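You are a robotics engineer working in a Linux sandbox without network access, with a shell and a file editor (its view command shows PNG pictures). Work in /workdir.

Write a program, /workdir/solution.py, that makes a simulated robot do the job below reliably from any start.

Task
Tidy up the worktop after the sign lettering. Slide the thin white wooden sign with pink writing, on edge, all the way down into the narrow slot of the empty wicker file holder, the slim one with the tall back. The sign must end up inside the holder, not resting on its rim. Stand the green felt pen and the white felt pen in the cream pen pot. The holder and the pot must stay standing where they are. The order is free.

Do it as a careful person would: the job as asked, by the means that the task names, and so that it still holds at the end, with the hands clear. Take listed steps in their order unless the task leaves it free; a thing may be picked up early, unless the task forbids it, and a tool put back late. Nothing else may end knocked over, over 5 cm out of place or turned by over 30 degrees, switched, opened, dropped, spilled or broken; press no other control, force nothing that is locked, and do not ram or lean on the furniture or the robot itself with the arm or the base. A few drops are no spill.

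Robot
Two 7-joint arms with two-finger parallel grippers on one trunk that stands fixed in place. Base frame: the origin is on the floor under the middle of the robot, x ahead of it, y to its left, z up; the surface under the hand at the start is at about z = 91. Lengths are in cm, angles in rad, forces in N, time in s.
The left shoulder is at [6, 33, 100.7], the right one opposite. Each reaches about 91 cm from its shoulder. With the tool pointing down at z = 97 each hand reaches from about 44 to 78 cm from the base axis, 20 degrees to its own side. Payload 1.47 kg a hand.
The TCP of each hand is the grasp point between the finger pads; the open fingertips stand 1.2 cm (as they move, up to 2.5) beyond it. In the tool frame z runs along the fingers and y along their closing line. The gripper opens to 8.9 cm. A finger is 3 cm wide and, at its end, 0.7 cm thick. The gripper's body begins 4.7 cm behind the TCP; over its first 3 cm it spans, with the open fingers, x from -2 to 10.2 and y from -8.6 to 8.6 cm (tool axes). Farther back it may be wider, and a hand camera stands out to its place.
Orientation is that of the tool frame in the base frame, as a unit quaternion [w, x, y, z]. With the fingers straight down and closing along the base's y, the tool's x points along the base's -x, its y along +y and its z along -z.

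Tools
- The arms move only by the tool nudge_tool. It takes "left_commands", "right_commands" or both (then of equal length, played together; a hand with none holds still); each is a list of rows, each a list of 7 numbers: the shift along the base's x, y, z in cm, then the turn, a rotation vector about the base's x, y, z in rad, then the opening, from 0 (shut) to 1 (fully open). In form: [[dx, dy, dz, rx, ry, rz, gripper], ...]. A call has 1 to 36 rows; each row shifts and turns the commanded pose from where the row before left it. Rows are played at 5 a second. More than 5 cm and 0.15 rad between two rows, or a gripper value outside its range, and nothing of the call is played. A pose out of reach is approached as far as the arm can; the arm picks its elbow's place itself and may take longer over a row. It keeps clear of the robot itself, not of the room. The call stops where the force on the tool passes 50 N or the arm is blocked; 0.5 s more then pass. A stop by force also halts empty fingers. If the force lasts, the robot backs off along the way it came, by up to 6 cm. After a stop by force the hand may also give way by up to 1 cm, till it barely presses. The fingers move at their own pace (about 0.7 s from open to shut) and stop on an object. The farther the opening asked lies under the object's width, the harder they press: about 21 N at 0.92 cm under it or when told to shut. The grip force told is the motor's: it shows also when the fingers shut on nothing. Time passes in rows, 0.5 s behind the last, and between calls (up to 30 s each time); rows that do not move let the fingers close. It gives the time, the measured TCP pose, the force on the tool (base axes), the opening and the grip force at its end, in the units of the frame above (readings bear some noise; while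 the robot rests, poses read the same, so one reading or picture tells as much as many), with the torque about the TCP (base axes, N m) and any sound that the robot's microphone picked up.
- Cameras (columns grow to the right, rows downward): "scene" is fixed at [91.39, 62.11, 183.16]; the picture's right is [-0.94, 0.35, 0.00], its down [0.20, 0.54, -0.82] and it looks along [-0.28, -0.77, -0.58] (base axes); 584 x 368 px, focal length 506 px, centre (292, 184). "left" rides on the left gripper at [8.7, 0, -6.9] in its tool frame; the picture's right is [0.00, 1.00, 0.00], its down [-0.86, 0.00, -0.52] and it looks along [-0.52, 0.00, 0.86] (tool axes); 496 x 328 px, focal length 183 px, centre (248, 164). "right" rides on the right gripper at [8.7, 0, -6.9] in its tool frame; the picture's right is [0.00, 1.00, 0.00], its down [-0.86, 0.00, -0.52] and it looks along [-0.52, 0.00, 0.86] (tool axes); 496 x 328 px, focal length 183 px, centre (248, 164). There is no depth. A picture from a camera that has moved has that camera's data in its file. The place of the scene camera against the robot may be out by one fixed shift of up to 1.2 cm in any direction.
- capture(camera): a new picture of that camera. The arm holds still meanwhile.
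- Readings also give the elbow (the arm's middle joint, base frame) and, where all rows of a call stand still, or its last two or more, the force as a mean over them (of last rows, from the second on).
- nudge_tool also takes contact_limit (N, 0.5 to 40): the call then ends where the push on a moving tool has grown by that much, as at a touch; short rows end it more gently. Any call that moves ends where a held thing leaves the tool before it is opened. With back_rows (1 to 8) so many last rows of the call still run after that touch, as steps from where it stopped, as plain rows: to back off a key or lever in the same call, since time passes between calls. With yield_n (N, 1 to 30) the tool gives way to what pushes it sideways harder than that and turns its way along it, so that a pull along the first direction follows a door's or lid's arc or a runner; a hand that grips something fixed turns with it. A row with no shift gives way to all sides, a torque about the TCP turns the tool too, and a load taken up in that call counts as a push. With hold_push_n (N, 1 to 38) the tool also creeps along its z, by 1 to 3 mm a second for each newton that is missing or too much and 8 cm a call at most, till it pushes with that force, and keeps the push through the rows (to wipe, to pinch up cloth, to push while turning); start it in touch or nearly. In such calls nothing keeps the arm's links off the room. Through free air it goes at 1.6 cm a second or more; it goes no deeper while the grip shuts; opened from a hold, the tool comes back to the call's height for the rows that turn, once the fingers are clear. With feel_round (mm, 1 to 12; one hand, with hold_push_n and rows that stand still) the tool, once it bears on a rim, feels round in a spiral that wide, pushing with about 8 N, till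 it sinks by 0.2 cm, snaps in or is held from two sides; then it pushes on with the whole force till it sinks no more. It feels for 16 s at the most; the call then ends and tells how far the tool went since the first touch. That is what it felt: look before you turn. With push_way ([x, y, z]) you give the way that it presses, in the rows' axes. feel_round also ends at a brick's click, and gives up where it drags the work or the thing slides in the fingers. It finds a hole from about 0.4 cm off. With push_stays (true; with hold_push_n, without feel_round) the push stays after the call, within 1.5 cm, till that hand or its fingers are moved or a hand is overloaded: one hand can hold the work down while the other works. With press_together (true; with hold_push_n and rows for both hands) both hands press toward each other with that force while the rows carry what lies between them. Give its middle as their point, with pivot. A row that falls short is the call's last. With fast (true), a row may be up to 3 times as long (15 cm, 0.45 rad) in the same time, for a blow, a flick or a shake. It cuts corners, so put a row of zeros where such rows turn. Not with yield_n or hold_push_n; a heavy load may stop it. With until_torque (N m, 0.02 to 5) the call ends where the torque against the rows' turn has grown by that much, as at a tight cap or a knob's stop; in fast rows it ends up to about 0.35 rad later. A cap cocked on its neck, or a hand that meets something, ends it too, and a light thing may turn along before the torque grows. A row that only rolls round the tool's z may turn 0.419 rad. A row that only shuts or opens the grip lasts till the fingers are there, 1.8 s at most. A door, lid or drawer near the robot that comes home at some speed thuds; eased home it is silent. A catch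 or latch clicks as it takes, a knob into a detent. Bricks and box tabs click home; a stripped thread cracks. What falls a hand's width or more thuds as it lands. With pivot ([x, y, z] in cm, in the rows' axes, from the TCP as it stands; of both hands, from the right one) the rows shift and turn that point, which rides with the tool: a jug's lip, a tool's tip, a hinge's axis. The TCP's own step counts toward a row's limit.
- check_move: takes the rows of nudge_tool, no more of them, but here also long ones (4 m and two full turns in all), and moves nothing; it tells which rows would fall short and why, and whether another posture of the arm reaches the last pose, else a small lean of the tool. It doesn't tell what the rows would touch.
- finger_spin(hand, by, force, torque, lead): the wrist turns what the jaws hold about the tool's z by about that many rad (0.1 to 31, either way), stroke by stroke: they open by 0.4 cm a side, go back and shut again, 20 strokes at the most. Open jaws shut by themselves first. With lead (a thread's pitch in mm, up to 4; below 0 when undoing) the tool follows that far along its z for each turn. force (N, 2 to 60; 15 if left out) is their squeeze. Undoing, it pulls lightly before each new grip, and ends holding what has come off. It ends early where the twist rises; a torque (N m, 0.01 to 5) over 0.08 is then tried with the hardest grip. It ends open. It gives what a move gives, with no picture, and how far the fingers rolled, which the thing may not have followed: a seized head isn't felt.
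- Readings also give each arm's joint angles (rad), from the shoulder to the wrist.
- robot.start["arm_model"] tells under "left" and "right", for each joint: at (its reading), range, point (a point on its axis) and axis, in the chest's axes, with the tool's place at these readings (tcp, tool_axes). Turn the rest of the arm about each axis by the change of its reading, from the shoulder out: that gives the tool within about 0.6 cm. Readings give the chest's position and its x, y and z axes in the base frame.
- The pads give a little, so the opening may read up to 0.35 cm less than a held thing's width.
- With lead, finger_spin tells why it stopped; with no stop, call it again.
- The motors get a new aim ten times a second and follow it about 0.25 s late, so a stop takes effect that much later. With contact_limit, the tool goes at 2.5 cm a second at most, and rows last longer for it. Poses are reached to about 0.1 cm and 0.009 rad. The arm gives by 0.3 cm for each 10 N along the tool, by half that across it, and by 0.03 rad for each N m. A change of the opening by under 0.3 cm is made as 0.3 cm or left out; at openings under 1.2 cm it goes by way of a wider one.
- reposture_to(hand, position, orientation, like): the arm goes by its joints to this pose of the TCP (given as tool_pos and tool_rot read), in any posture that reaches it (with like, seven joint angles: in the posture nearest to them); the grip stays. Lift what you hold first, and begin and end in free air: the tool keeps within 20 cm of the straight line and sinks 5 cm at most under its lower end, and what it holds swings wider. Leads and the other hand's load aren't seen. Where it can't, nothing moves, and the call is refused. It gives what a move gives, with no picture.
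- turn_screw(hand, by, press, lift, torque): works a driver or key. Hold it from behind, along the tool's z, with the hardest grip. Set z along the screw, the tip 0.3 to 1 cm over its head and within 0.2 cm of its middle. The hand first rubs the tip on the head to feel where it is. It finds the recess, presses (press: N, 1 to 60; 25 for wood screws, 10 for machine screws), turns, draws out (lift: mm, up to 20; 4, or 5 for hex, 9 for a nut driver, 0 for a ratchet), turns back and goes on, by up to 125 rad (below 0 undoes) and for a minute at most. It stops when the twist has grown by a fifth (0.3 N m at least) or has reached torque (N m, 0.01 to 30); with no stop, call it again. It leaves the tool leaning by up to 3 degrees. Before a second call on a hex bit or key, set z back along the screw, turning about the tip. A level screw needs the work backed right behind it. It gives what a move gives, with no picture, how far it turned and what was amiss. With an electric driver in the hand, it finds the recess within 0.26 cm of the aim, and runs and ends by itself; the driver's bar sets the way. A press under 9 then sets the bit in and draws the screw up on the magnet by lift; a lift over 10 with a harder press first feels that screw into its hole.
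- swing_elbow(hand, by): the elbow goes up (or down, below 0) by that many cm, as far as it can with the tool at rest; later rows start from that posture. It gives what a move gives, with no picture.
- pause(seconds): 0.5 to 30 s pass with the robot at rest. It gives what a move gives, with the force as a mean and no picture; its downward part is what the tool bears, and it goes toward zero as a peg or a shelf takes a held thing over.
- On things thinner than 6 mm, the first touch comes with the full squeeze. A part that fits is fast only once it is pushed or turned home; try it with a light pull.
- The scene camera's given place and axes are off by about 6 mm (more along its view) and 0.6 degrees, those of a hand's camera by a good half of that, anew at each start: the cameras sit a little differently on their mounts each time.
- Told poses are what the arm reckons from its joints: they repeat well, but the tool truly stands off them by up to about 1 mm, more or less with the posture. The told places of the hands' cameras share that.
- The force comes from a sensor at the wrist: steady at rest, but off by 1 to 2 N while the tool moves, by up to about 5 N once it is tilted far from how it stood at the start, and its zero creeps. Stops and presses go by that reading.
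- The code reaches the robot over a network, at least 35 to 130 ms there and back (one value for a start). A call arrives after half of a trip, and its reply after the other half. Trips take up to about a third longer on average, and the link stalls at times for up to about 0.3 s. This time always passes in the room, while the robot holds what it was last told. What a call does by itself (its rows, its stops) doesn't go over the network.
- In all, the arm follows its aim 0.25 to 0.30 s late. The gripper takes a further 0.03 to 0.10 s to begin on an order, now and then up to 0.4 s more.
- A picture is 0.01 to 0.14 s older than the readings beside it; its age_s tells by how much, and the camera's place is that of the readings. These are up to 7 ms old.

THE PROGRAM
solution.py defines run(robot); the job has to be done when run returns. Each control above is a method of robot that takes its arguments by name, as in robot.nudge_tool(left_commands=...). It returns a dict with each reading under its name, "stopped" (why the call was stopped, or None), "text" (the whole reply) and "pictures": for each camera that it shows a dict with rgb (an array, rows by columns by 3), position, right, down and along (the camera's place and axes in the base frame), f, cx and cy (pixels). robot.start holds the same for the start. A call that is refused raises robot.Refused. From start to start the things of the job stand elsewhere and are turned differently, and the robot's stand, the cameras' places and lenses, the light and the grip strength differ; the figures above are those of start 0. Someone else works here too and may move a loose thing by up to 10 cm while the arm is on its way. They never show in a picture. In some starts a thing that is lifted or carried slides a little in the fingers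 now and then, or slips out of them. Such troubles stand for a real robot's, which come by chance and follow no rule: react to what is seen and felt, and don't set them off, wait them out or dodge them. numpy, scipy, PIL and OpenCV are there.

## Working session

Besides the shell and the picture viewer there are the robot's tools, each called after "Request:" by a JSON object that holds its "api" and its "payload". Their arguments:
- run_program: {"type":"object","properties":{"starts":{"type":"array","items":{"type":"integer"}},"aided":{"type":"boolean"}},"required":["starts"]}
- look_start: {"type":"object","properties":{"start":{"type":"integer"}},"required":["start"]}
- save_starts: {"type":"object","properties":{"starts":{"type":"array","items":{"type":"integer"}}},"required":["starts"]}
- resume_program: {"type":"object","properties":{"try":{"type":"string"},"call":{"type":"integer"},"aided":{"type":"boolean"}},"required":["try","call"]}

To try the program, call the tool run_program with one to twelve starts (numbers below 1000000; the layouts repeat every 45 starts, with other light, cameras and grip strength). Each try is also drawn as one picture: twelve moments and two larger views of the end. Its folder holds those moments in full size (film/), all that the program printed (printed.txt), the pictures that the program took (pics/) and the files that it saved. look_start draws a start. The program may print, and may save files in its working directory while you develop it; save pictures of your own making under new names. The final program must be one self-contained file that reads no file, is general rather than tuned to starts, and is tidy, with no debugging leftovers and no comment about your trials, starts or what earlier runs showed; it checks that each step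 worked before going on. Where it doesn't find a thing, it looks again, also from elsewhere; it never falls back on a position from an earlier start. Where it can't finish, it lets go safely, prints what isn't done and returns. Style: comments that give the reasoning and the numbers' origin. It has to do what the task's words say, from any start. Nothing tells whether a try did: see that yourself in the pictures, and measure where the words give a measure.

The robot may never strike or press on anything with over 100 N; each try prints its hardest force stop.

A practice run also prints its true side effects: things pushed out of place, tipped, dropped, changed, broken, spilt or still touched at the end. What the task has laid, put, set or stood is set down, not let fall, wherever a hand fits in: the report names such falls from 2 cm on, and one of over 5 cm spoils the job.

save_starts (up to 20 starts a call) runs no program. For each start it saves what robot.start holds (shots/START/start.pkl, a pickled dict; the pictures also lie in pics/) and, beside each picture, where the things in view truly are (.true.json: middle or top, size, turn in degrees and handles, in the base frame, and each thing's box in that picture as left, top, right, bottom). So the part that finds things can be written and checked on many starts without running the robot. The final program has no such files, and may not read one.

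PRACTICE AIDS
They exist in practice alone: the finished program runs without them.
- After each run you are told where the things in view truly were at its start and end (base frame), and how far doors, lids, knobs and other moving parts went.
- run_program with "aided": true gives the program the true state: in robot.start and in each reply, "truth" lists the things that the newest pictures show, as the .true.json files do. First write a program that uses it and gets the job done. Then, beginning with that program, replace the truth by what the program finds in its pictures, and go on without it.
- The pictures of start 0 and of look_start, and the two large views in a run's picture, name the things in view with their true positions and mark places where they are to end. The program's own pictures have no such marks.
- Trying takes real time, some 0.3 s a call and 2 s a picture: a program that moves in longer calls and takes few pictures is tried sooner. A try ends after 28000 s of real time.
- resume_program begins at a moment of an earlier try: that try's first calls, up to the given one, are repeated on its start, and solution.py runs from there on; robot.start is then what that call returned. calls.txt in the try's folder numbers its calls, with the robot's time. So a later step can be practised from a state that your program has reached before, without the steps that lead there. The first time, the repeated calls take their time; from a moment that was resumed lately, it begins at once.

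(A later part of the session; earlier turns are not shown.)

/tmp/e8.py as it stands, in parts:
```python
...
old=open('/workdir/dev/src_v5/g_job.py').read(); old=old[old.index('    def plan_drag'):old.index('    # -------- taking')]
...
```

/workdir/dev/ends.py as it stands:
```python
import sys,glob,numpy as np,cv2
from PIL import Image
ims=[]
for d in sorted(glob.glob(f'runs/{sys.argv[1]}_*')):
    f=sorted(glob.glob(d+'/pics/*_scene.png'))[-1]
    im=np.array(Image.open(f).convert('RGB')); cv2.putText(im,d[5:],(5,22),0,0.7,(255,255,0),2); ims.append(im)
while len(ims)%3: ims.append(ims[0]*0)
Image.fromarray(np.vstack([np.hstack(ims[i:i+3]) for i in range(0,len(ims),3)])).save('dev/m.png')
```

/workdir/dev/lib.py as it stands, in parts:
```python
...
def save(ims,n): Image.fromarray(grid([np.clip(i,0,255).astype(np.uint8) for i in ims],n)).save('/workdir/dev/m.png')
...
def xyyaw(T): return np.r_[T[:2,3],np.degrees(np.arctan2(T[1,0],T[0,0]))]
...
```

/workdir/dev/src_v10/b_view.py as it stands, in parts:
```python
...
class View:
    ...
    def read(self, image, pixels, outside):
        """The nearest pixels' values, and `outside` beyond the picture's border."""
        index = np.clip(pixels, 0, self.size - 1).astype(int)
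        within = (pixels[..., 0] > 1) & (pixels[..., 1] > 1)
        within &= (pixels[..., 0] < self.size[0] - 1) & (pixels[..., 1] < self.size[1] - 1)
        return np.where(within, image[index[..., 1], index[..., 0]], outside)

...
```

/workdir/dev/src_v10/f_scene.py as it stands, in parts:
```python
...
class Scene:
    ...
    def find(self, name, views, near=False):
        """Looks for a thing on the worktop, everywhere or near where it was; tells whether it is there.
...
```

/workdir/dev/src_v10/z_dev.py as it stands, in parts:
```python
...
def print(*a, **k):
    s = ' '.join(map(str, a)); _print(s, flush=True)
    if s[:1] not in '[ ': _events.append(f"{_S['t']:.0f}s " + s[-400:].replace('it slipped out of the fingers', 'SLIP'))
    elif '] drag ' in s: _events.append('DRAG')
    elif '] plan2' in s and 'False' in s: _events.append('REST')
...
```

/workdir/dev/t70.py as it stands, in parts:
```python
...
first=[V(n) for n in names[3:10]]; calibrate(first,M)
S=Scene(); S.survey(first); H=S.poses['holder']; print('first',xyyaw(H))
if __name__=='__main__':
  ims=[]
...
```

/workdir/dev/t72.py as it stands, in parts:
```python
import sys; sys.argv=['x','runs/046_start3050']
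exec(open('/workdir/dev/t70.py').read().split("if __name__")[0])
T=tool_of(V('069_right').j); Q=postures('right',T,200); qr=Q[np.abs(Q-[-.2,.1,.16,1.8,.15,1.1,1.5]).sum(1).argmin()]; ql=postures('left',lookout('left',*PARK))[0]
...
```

Request:
{"api": "run_program", "payload": {"starts": [4040,4007,4006,4010,4014,4019,4023,4027,4031,4035,4039,4047]}}

```text
start 4040: the program ran to its end; ended at 298 s after 246 calls; force stops 0; side effects: none; picture: runs/051_start4040/film.png
truly, at the start (base frame, cm): felt pen middle [55.5, -21.0, 91.5], turned 0.0 degrees; band pot top [85.7, -9.9, 91.4], turned 73.0 degrees; felt pen middle [52.0, -17.1, 91.5], turned 0.0 degrees; wooden plaque middle [71.4, 17.6, 98.7], turned -108.0 degrees; leaflet basket top [49.0, 6.7, 91.6], turned -138.0 degrees; leaflet basket middle [49.0, 6.7, 105.8], turned -138.0 degrees
truly, at the end (base frame, cm): felt pen middle [84.9, -12.5, 98.4], turned 105.0 degrees; band pot top [85.7, -9.9, 91.4], turned 73.0 degrees; felt pen middle [83.2, -9.3, 98.5], turned 147.0 degrees; wooden plaque middle [50.0, 8.1, 99.3], turned -62.0 degrees; leaflet basket top [49.0, 6.7, 91.6], turned -138.0 degrees
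truly, parts that move: peninsula cupboard door turns from 0 (shut) to 88 (open) degrees: 0 at the start, 0 to 0 on the way, 0 at the end

start 4007: the program ran to its end; ended at 590 s after 403 calls; force stops 0; side effects: none; picture: runs/051_start4007/film.png
truly, at the start (base frame, cm): felt pen middle [55.5, -16.0, 91.5], turned 0.0 degrees; band pot top [69.8, -0.3, 91.4], turned 153.0 degrees; felt pen middle [52.0, -12.1, 91.5], turned 0.0 degrees; wooden plaque middle [79.1, 29.5, 98.7], turned 123.0 degrees; leaflet basket top [53.9, 27.4, 91.6], turned -78.0 degrees; leaflet basket middle [53.9, 27.4, 105.8], turned -78.0 degrees; felt pen middle [68.4, 0.4, 98.5], turned -117.0 degrees; pen pot middle [69.8, -0.3, 96.0], turned 153.0 degrees; felt pen middle [70.5, 1.1, 98.5], turned -117.0 degrees
truly, at the end (base frame, cm): felt pen middle [72.3, -1.1, 98.5], turned 134.0 degrees; band pot top [69.9, -0.3, 91.4], turned 153.0 degrees; felt pen middle [69.4, -3.0, 98.4], turned -75.0 degrees; wooden plaque middle [54.5, 24.2, 99.0], turned -153.0 degrees; leaflet basket middle [53.8, 27.4, 105.8], turned -77.0 degrees
truly, parts that move: peninsula cupboard door turns from 0 (shut) to 88 (open) degrees: 0 at the start, 0 to 0 on the way, 0 at the end
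The sign: it slipped out of the fingers.
The sign: it slipped out of the fingers.
A lookout is left out: the left arm was stopped: stopped (left hand): the held thing left the tool; the commanded pose is now the measured one.

start 4006: the program ran to its end; ended at 328 s after 266 calls; force stops 0; side effects: none; picture: runs/051_start4006/film.png
truly, at the start (base frame, cm): felt pen middle [60.5, -21.0, 91.5], turned 0.0 degrees; band pot top [76.7, -9.4, 91.4], turned -169.0 degrees; felt pen middle [57.0, -17.1, 91.5], turned 0.0 degrees; wooden plaque middle [51.7, 30.7, 98.7], turned 54.0 degrees; leaflet basket top [80.1, 8.6, 91.6], turned -5.0 degrees; felt pen middle [75.1, -9.7, 98.5], turned -79.0 degrees
truly, at the end (base frame, cm): felt pen middle [79.2, -9.4, 98.4], turned 150.0 degrees; band pot top [76.7, -9.4, 91.4], turned -169.0 degrees; felt pen middle [76.7, -12.0, 98.4], turned 108.0 degrees; wooden plaque middle [76.9, 7.6, 98.9], turned 100.0 degrees; leaflet basket top [80.1, 8.6, 91.6], turned -5.0 degrees
truly, parts that move: peninsula cupboard door turns from 0 (shut) to 88 (open) degrees: 0 at the start, 0 to 0 on the way, 0 at the end

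start 4010: the program ran to its end; ended at 317 s after 245 calls; force stops 0; side effects: none; picture: runs/051_start4010/film.png
truly, at the start (base frame, cm): felt pen middle [55.5, -16.0, 91.5], turned 0.0 degrees; band pot top [78.0, 0.1, 91.4], turned -31.0 degrees; felt pen middle [52.0, -12.1, 91.5], turned 0.0 degrees; wooden plaque middle [45.6, 23.4, 98.7], turned -123.0 degrees
truly, at the end (base frame, cm): felt pen middle [78.6, 2.7, 98.4], turned 105.0 degrees; band pot top [78.0, 0.1, 91.4], turned -31.0 degrees; felt pen middle [75.7, 1.6, 98.4], turned -61.0 degrees; wooden plaque middle [76.7, 19.6, 99.3], turned -112.0 degrees
truly, parts that move: peninsula cupboard door turns from 0 (shut) to 88 (open) degrees: 0 at the start, 0 to 0 on the way, 0 at the end

start 4014: the program ran to its end; ended at 374 s after 299 calls; force stops 0; side effects: none; picture: runs/051_start4014/film.png
truly, at the start (base frame, cm): felt pen middle [50.5, -16.0, 91.5], turned 0.0 degrees; band pot top [87.1, -4.5, 91.4], turned 56.0 degrees; felt pen middle [47.0, -12.1, 91.5], turned 0.0 degrees; wooden plaque middle [66.1, 18.3, 98.7], turned 124.0 degrees; leaflet basket top [46.9, 13.6, 91.6], turned 16.0 degrees; leaflet basket middle [46.9, 13.6, 105.8], turned 16.0 degrees
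truly, at the end (base frame, cm): felt pen middle [86.0, -6.8, 98.4], turned 147.0 degrees; band pot top [87.1, -4.5, 91.4], turned 56.0 degrees; felt pen middle [85.0, -3.1, 98.5], turned 119.0 degrees; wooden plaque middle [45.6, 12.2, 99.3], turned 119.0 degrees; leaflet basket top [46.9, 13.6, 91.6], turned 16.0 degrees
truly, parts that move: peninsula cupboard door turns from 0 (shut) to 88 (open) degrees: 0 at the start, 0 to 0 on the way, 0 at the end
The green pen: the green pen does not show where it was.

start 4019: the program ran to its end; ended at 346 s after 256 calls; force stops 0; side effects: none; picture: runs/051_start4019/film.png
truly, at the start (base frame, cm): felt pen middle [60.5, -26.0, 91.5], turned 0.0 degrees; band pot top [68.9, -10.0, 91.4], turned -69.0 degrees; felt pen middle [57.0, -22.1, 91.5], turned 0.0 degrees; wooden plaque middle [53.0, 23.7, 98.7], turned -61.0 degrees; leaflet basket top [87.6, 14.0, 91.6], turned 176.0 degrees; felt pen middle [67.4, -10.6, 98.5], turned 21.0 degrees; felt pen middle [69.5, -11.5, 98.5], turned 21.0 degrees; pen pot middle [68.9, -10.0, 96.0], turned -69.0 degrees
truly, at the end (base frame, cm): felt pen middle [71.4, -9.4, 98.5], turned 46.0 degrees; band pot top [68.9, -10.0, 91.4], turned -69.0 degrees; felt pen middle [68.9, -7.5, 98.5], turned 60.0 degrees; wooden plaque middle [89.4, 14.2, 99.3], turned -102.0 degrees; leaflet basket top [87.6, 14.0, 91.6], turned 176.0 degrees
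truly, parts that move: peninsula cupboard door turns from 0 (shut) to 88 (open) degrees: 0 at the start, 0 to 0 on the way, 0 at the end

start 4023: the program ran to its end; ended at 346 s after 251 calls; force stops 0; side effects: none; picture: runs/051_start4023/film.png
truly, at the start (base frame, cm): felt pen middle [55.5, -16.0, 91.5], turned 0.0 degrees; felt pen middle [52.0, -12.1, 91.5], turned 0.0 degrees; wooden plaque middle [47.3, 34.4, 98.7], turned 105.0 degrees; felt pen middle [60.3, -1.3, 98.5], turned -23.0 degrees; felt pen middle [61.2, -3.4, 98.5], turned -23.0 degrees; pen pot middle [61.8, -1.9, 96.0], turned -113.0 degrees; leaflet basket middle [59.2, 15.9, 105.8], turned -75.0 degrees
truly, at the end (base frame, cm): felt pen middle [62.0, 0.6, 98.5], turned 84.0 degrees; felt pen middle [64.4, -2.1, 98.4], turned -175.0 degrees; wooden plaque middle [58.8, 14.2, 99.3], turned -179.0 degrees
truly, parts that move: peninsula cupboard door turns from 0 (shut) to 88 (open) degrees: 0 at the start, 0 to 0 on the way, 0 at the end

start 4027: the program ran to its end; ended at 436 s after 344 calls; force stops 0; side effects: none; picture: runs/051_start4027/film.png
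truly, at the start (base frame, cm): felt pen middle [65.5, -21.0, 91.5], turned 0.0 degrees; band pot top [84.5, -10.5, 91.4], turned 104.0 degrees; felt pen middle [62.0, -17.1, 91.5], turned 0.0 degrees; wooden plaque middle [49.5, 30.8, 98.7], turned 55.0 degrees; leaflet basket top [65.4, 11.9, 91.6], turned 99.0 degrees; leaflet basket middle [65.4, 11.9, 105.8], turned 99.0 degrees
truly, at the end (base frame, cm): felt pen middle [83.5, -12.9, 98.4], turned -152.0 degrees; band pot top [84.5, -10.5, 91.4], turned 104.0 degrees; felt pen middle [81.8, -10.3, 98.4], turned -66.0 degrees; wooden plaque middle [66.0, 13.9, 99.3], turned 3.0 degrees; leaflet basket top [65.4, 11.9, 91.6], turned 98.0 degrees
truly, parts that move: peninsula cupboard door turns from 0 (shut) to 88 (open) degrees: 0 at the start, 0 to 0 on the way, 0 at the end
The green pen: the green pen does not show where it was.
The sign: it slipped out of the fingers.

start 4031: the program ran to its end; ended at 383 s after 303 calls; force stops 0; side effects: none; picture: runs/051_start4031/film.png
truly, at the start (base frame, cm): felt pen middle [60.5, -16.0, 91.5], turned 0.0 degrees; band pot top [82.2, 2.2, 91.4], turned -169.0 degrees; felt pen middle [57.0, -12.1, 91.5], turned 0.0 degrees; wooden plaque middle [67.9, 23.8, 98.7], turned 100.0 degrees
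truly, at the end (base frame, cm): felt pen middle [81.6, -0.3, 98.4], turned -113.0 degrees; band pot top [82.2, 2.2, 91.4], turned -169.0 degrees; felt pen middle [84.4, 0.8, 98.4], turned -48.0 degrees; wooden plaque middle [87.1, 17.0, 99.3], turned 27.0 degrees
truly, parts that move: peninsula cupboard door turns from 0 (shut) to 88 (open) degrees: 0 at the start, 0 to 0 on the way, 0 at the end
The green pen: the green pen does not show where it was.

start 4035: the program ran to its end; ended at 477 s after 360 calls; force stops 0; side effects: none; picture: runs/051_start4035/film.png
truly, at the start (base frame, cm): felt pen middle [45.5, -21.0, 91.5], turned 0.0 degrees; band pot top [61.6, -4.5, 91.4], turned -20.0 degrees; felt pen middle [42.0, -17.1, 91.5], turned 0.0 degrees; wooden plaque middle [38.2, 6.8, 98.7], turned -78.0 degrees; felt pen middle [61.0, -6.0, 98.5], turned 70.0 degrees; felt pen middle [63.1, -5.0, 98.5], turned 70.0 degrees; leaflet basket middle [72.0, 13.4, 105.8], turned 48.0 degrees; pen pot middle [61.6, -4.5, 96.0], turned -20.0 degrees
truly, at the end (base frame, cm): felt pen middle [62.3, -2.1, 98.4], turned -34.0 degrees; band pot top [61.6, -4.5, 91.4], turned -20.0 degrees; felt pen middle [59.1, -3.7, 98.4], turned 132.0 degrees; wooden plaque middle [71.4, 12.1, 99.3], turned 149.0 degrees
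truly, parts that move: peninsula cupboard door turns from 0 (shut) to 88 (open) degrees: 0 at the start, 0 to 0 on the way, 0 at the end
The green pen: it slipped out of the fingers.
The white pen: it slipped out of the fingers.

start 4039: the program ran to its end; ended at 726 s after 530 calls; force stops 0; side effects: none; picture: runs/051_start4039/film.png
truly, at the start (base frame, cm): felt pen middle [45.6, -11.7, 91.5], turned -45.0 degrees; band pot top [75.6, -33.6, 91.4], turned 79.0 degrees; felt pen middle [45.9, -6.4, 91.5], turned -45.0 degrees; wooden plaque middle [80.4, 28.6, 98.7], turned -93.0 degrees
truly, at the end (base frame, cm): felt pen middle [77.0, -33.4, 97.8], turned 57.0 degrees; band pot top [75.6, -33.6, 91.4], turned 79.0 degrees; felt pen middle [75.6, -35.8, 98.5], turned 78.0 degrees; wooden plaque middle [84.6, -6.3, 99.3], turned 53.0 degrees
The green pen: it slipped out of the fingers.
The white pen: it slipped out of the fingers.
The white pen: it slipped out of the fingers.
The sign: it slipped out of the fingers.

start 4047: the program ran to its end; ended at 419 s after 318 calls; force stops 0; side effects: none; picture: runs/051_start4047/film.png
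truly, at the start (base frame, cm): felt pen middle [55.5, -16.0, 91.5], turned 0.0 degrees; band pot top [79.8, -2.6, 91.4], turned -118.0 degrees; felt pen middle [52.0, -12.1, 91.5], turned 0.0 degrees; wooden plaque middle [75.8, 17.6, 98.7], turned 28.0 degrees; leaflet basket top [53.5, 3.3, 91.6], turned -88.0 degrees; leaflet basket middle [53.5, 3.3, 105.8], turned -88.0 degrees
truly, at the end (base frame, cm): felt pen middle [82.3, -2.7, 98.4], turned 160.0 degrees; band pot top [79.8, -2.6, 91.4], turned -118.0 degrees; felt pen middle [81.7, -4.6, 98.5], turned 154.0 degrees; wooden plaque middle [52.5, 5.0, 99.3], turned 16.0 degrees
truly, parts that move: peninsula cupboard door turns from 0 (shut) to 88 (open) degrees: 0 at the start, 0 to 0 on the way, 0 at the end
The sign: it slipped out of the fingers.
```

```bash
cd /workdir; python dev/ends.py 051; cp dev/m.png dev/ends051.png; md5sum solution.py runs/051_start4047/solution.py
```

```text
6a1ca1f8274b2ce377f5047e914408d8  solution.py
6a1ca1f8274b2ce377f5047e914408d8  runs/051_start4047/solution.py
```

View /workdir/dev/ends051.png

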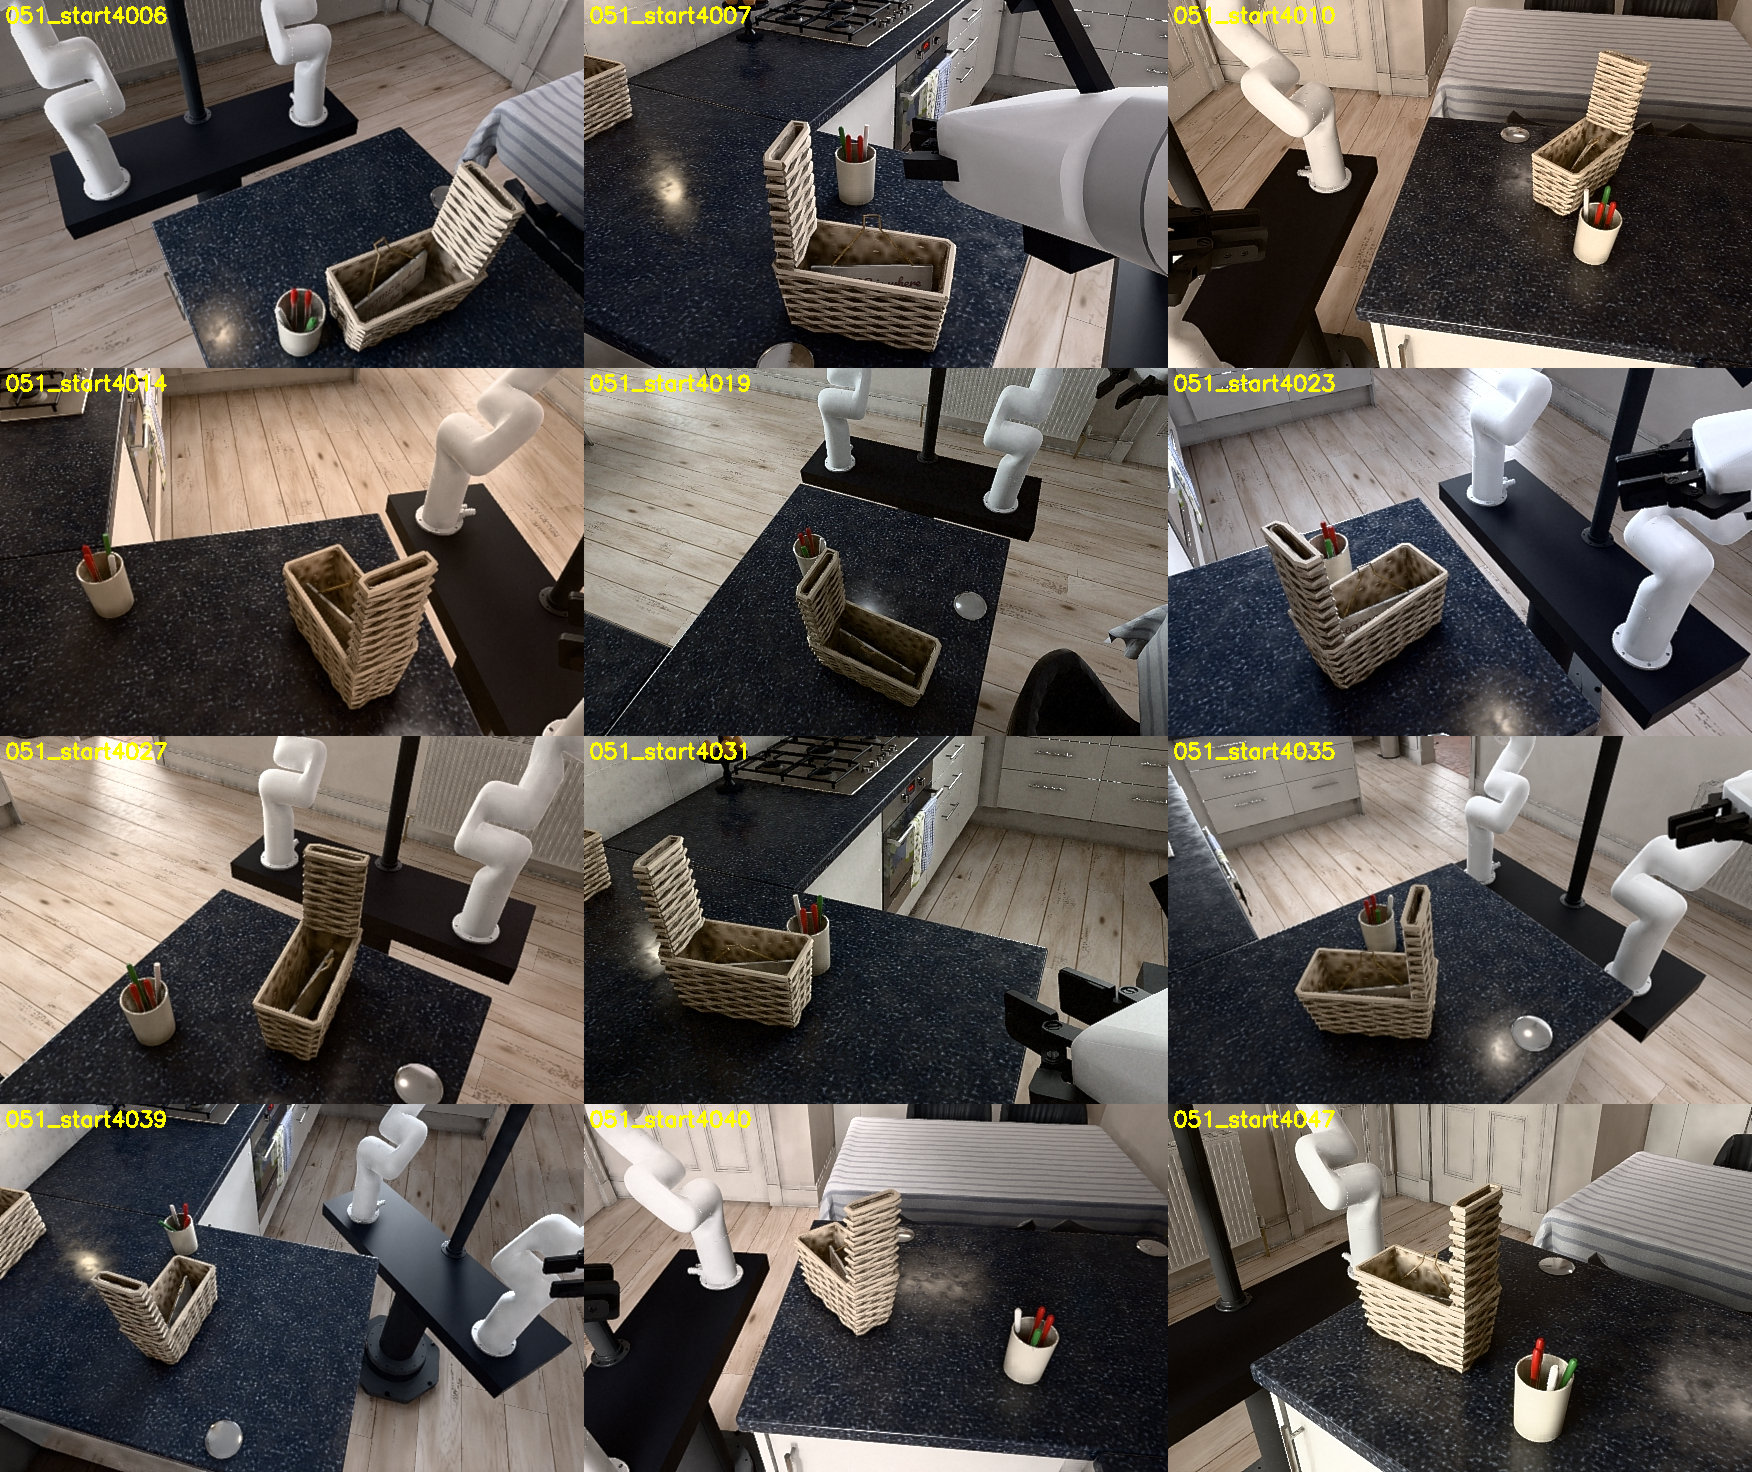

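View /workdir/runs/051_start4007/film.png

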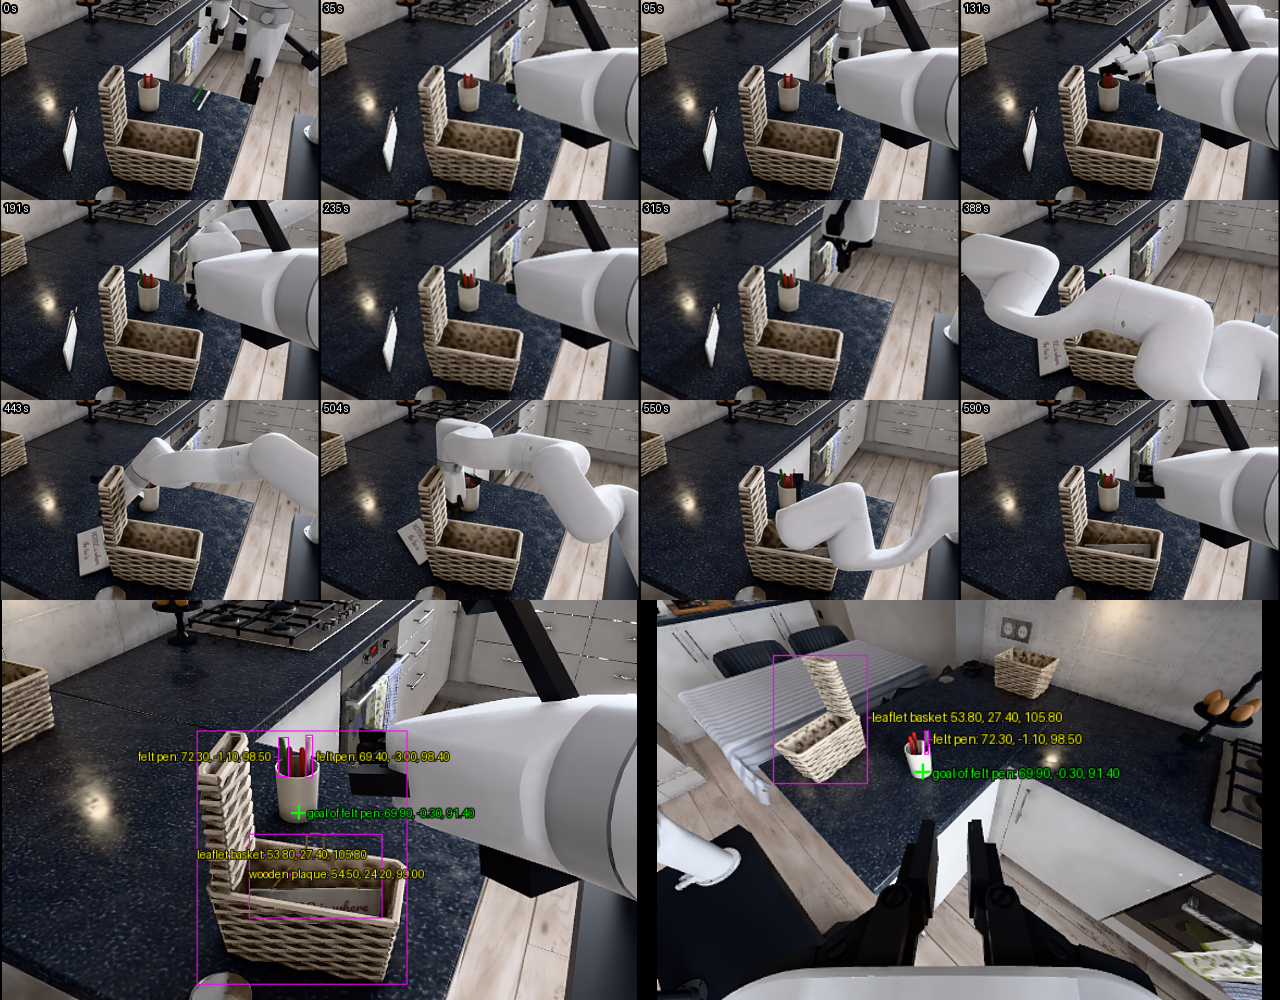

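```bash
cd /workdir; cat > dev/t73.py <<'E'
import sys,glob
src=open('/workdir/dev/t70.py').read().split("if __name__")[0].replace("; print('first',xyyaw(H))","")
for run in sys.argv[1:]:
    G={}; sys.argv=['x',run]; exec(src,G); S=G['S']; old=dict(S.poses); last=[G['V'](n) for n in G['names'][-7:]]; out=[]
    for n in ('holder','pot'):
        S.find(n,last); d,a=G['apart'](old[n],S.poses[n]); out.append(f'{n} {d:.1f} cm {57.3*a:.0f} deg')
    print(run[5:],*out,flush=True)
E
ls -d runs/051_* | OMP_NUM_THREADS=1 xargs -P2 -n6 python dev/t73.py 2>&1 | sort; awk '$2>440 && $2<505 {printf "%s:%s:%s ", $1,$2,substr($4,1,4)}' runs/051_start4007/calls.txt | fold -w 200; echo; ls runs/051_start4007/pics | grep png | tail -52 | tr '\n' ' '
```

```text
051_start4006 holder 0.0 cm 0 deg pot 0.0 cm 0 deg
051_start4007 holder 0.1 cm 0 deg pot 0.1 cm 0 deg
051_start4010 holder 0.0 cm 0 deg pot 0.0 cm 0 deg
051_start4014 holder 0.0 cm 0 deg pot 0.0 cm 0 deg
051_start4019 holder 0.0 cm 0 deg pot 0.0 cm 0 deg
051_start4023 holder 0.0 cm 0 deg pot 0.0 cm 0 deg
051_start4027 holder 0.1 cm 0 deg pot 0.1 cm 0 deg
051_start4031 holder 0.1 cm 0 deg pot 0.1 cm 0 deg
051_start4035 holder 0.0 cm 0 deg pot 0.0 cm 0 deg
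051_start4039 holder 0.2 cm 0 deg pot 0.0 cm 0 deg
051_start4040 holder 0.0 cm 0 deg pot 0.0 cm 0 deg
051_start4047 holder 0.0 cm 0 deg pot 0.0 cm 0 deg
295:441.3:repo 296:443.3:repo 297:443.4:capt 298:443.6:capt 299:443.7:capt 300:451.0:nudg 301:453.0:nudg 302:456.3:nudg 303:458.8:nudg 304:460.1:repo 305:462.3:repo 306:463.8:repo 307:463.9:capt 308:4
65.4:repo 309:467.6:repo 310:469.0:repo 311:469.1:capt 312:470.6:repo 313:472.1:repo 314:473.6:repo 315:473.7:capt 316:475.2:repo 317:476.8:repo 318:478.3:repo 319:479.8:repo 320:481.4:repo 321:481.5:
capt 322:482.9:repo 323:484.3:repo 324:485.6:repo 325:485.8:capt 326:487.3:repo 327:488.8:repo 328:490.2:repo 329:490.4:capt 330:490.6:capt 331:499.5:nudg 332:501.3:repo 333:502.7:repo 334:504.3:repo 
335:504.5:capt 336:504.6:capt 337:504.7:capt 
265_right.png 266_scene.png 271_scene.png 272_left.png 273_right.png 276_scene.png 277_left.png 278_right.png 281_scene.png 282_left.png 283_right.png 287_scene.png 288_left.png 289_right.png 295_left.png 299_left.png 306_right.png 310_right.png 314_right.png 315_scene.png 325_scene.png 326_left.png 327_right.png 335_left.png 340_left.png 344_left.png 350_right.png 354_right.png 358_right.png 359_scene.png 364_scene.png 365_left.png 366_right.png 369_scene.png 370_left.png 371_right.png 374_scene.png 375_left.png 376_right.png 392_scene.png 393_left.png 394_right.png 398_scene.png 399_left.png 400_right.png 409_left.png 413_left.png 417_left.png 424_right.png 428_right.png 432_right.png 433_scene.png 
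```

```bash
cd /workdir; python - <<'E'
from PIL import Image, ImageDraw
d='runs/051_start4007/pics/'
names=['276_scene','277_left','281_scene','282_left','287_scene','288_left','315_scene','295_left']
W,H=496,328
m=Image.new('RGB',(W*4,H*2))
for i,n in enumerate(names):
    im=Image.open(d+n+'.png').convert('RGB')
    if 'scene' in n: im=im.crop((0,40,496,368))
    ImageDraw.Draw(im).text((4,4),n,fill=(255,255,0))
    m.paste(im,((i%4)*W,(i//4)*H))
m.save('dev/m.png')
E
awk '$2>375 && $2<405 {printf "%s:%s:%s ", $1,$2,substr($4,1,4)}' runs/051_start4007/calls.txt | fold -w 200
```

```text
254:376.3:nudg 255:376.4:capt 256:376.5:capt 257:376.6:capt 258:384.5:repo 259:385.5:repo 260:387.6:paus 261:387.8:capt 262:387.9:capt 263:388.1:capt 264:393.3:repo 265:394.9:repo 266:396.2:repo 267:3
97.5:repo 268:399.0:repo 269:399.1:capt 270:400.6:repo 271:402.1:repo 272:403.6:repo 273:403.7:capt 
```

View /workdir/dev/m.png

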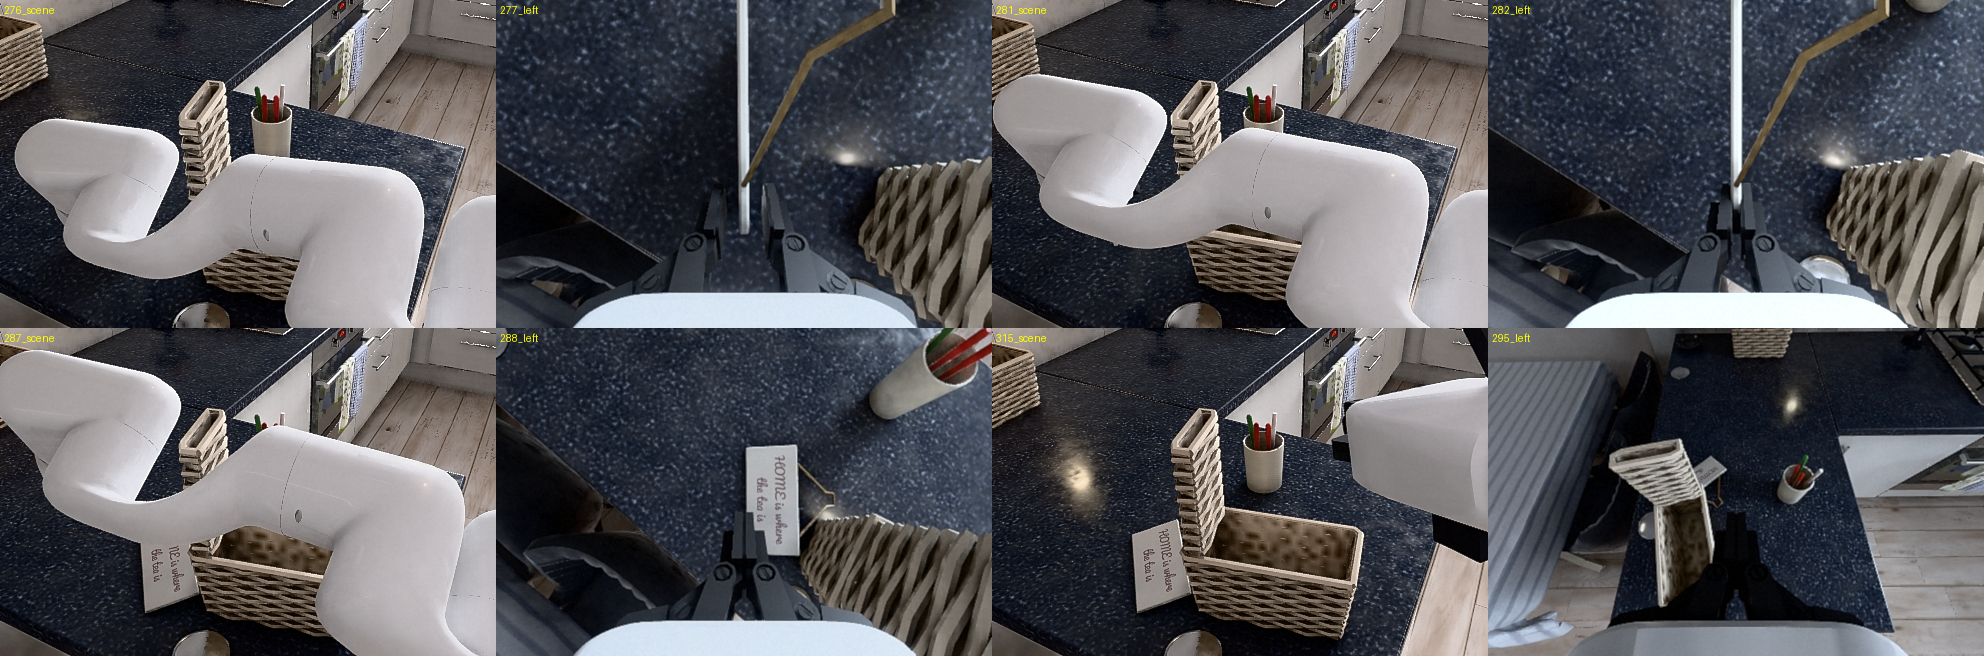

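```bash
cd /workdir && md5sum solution.py && wc -l solution.py && python3 -m py_compile solution.py && echo compiled && grep -nE "open\(|truth|pickle|\.save\(|imwrite|imread|np\.load" solution.py | head -20; ls
```

```text
6a1ca1f8274b2ce377f5047e914408d8  solution.py
1738 solution.py
compiled
__pycache__
dev
pics
runs
shots
solution.py
start0
```

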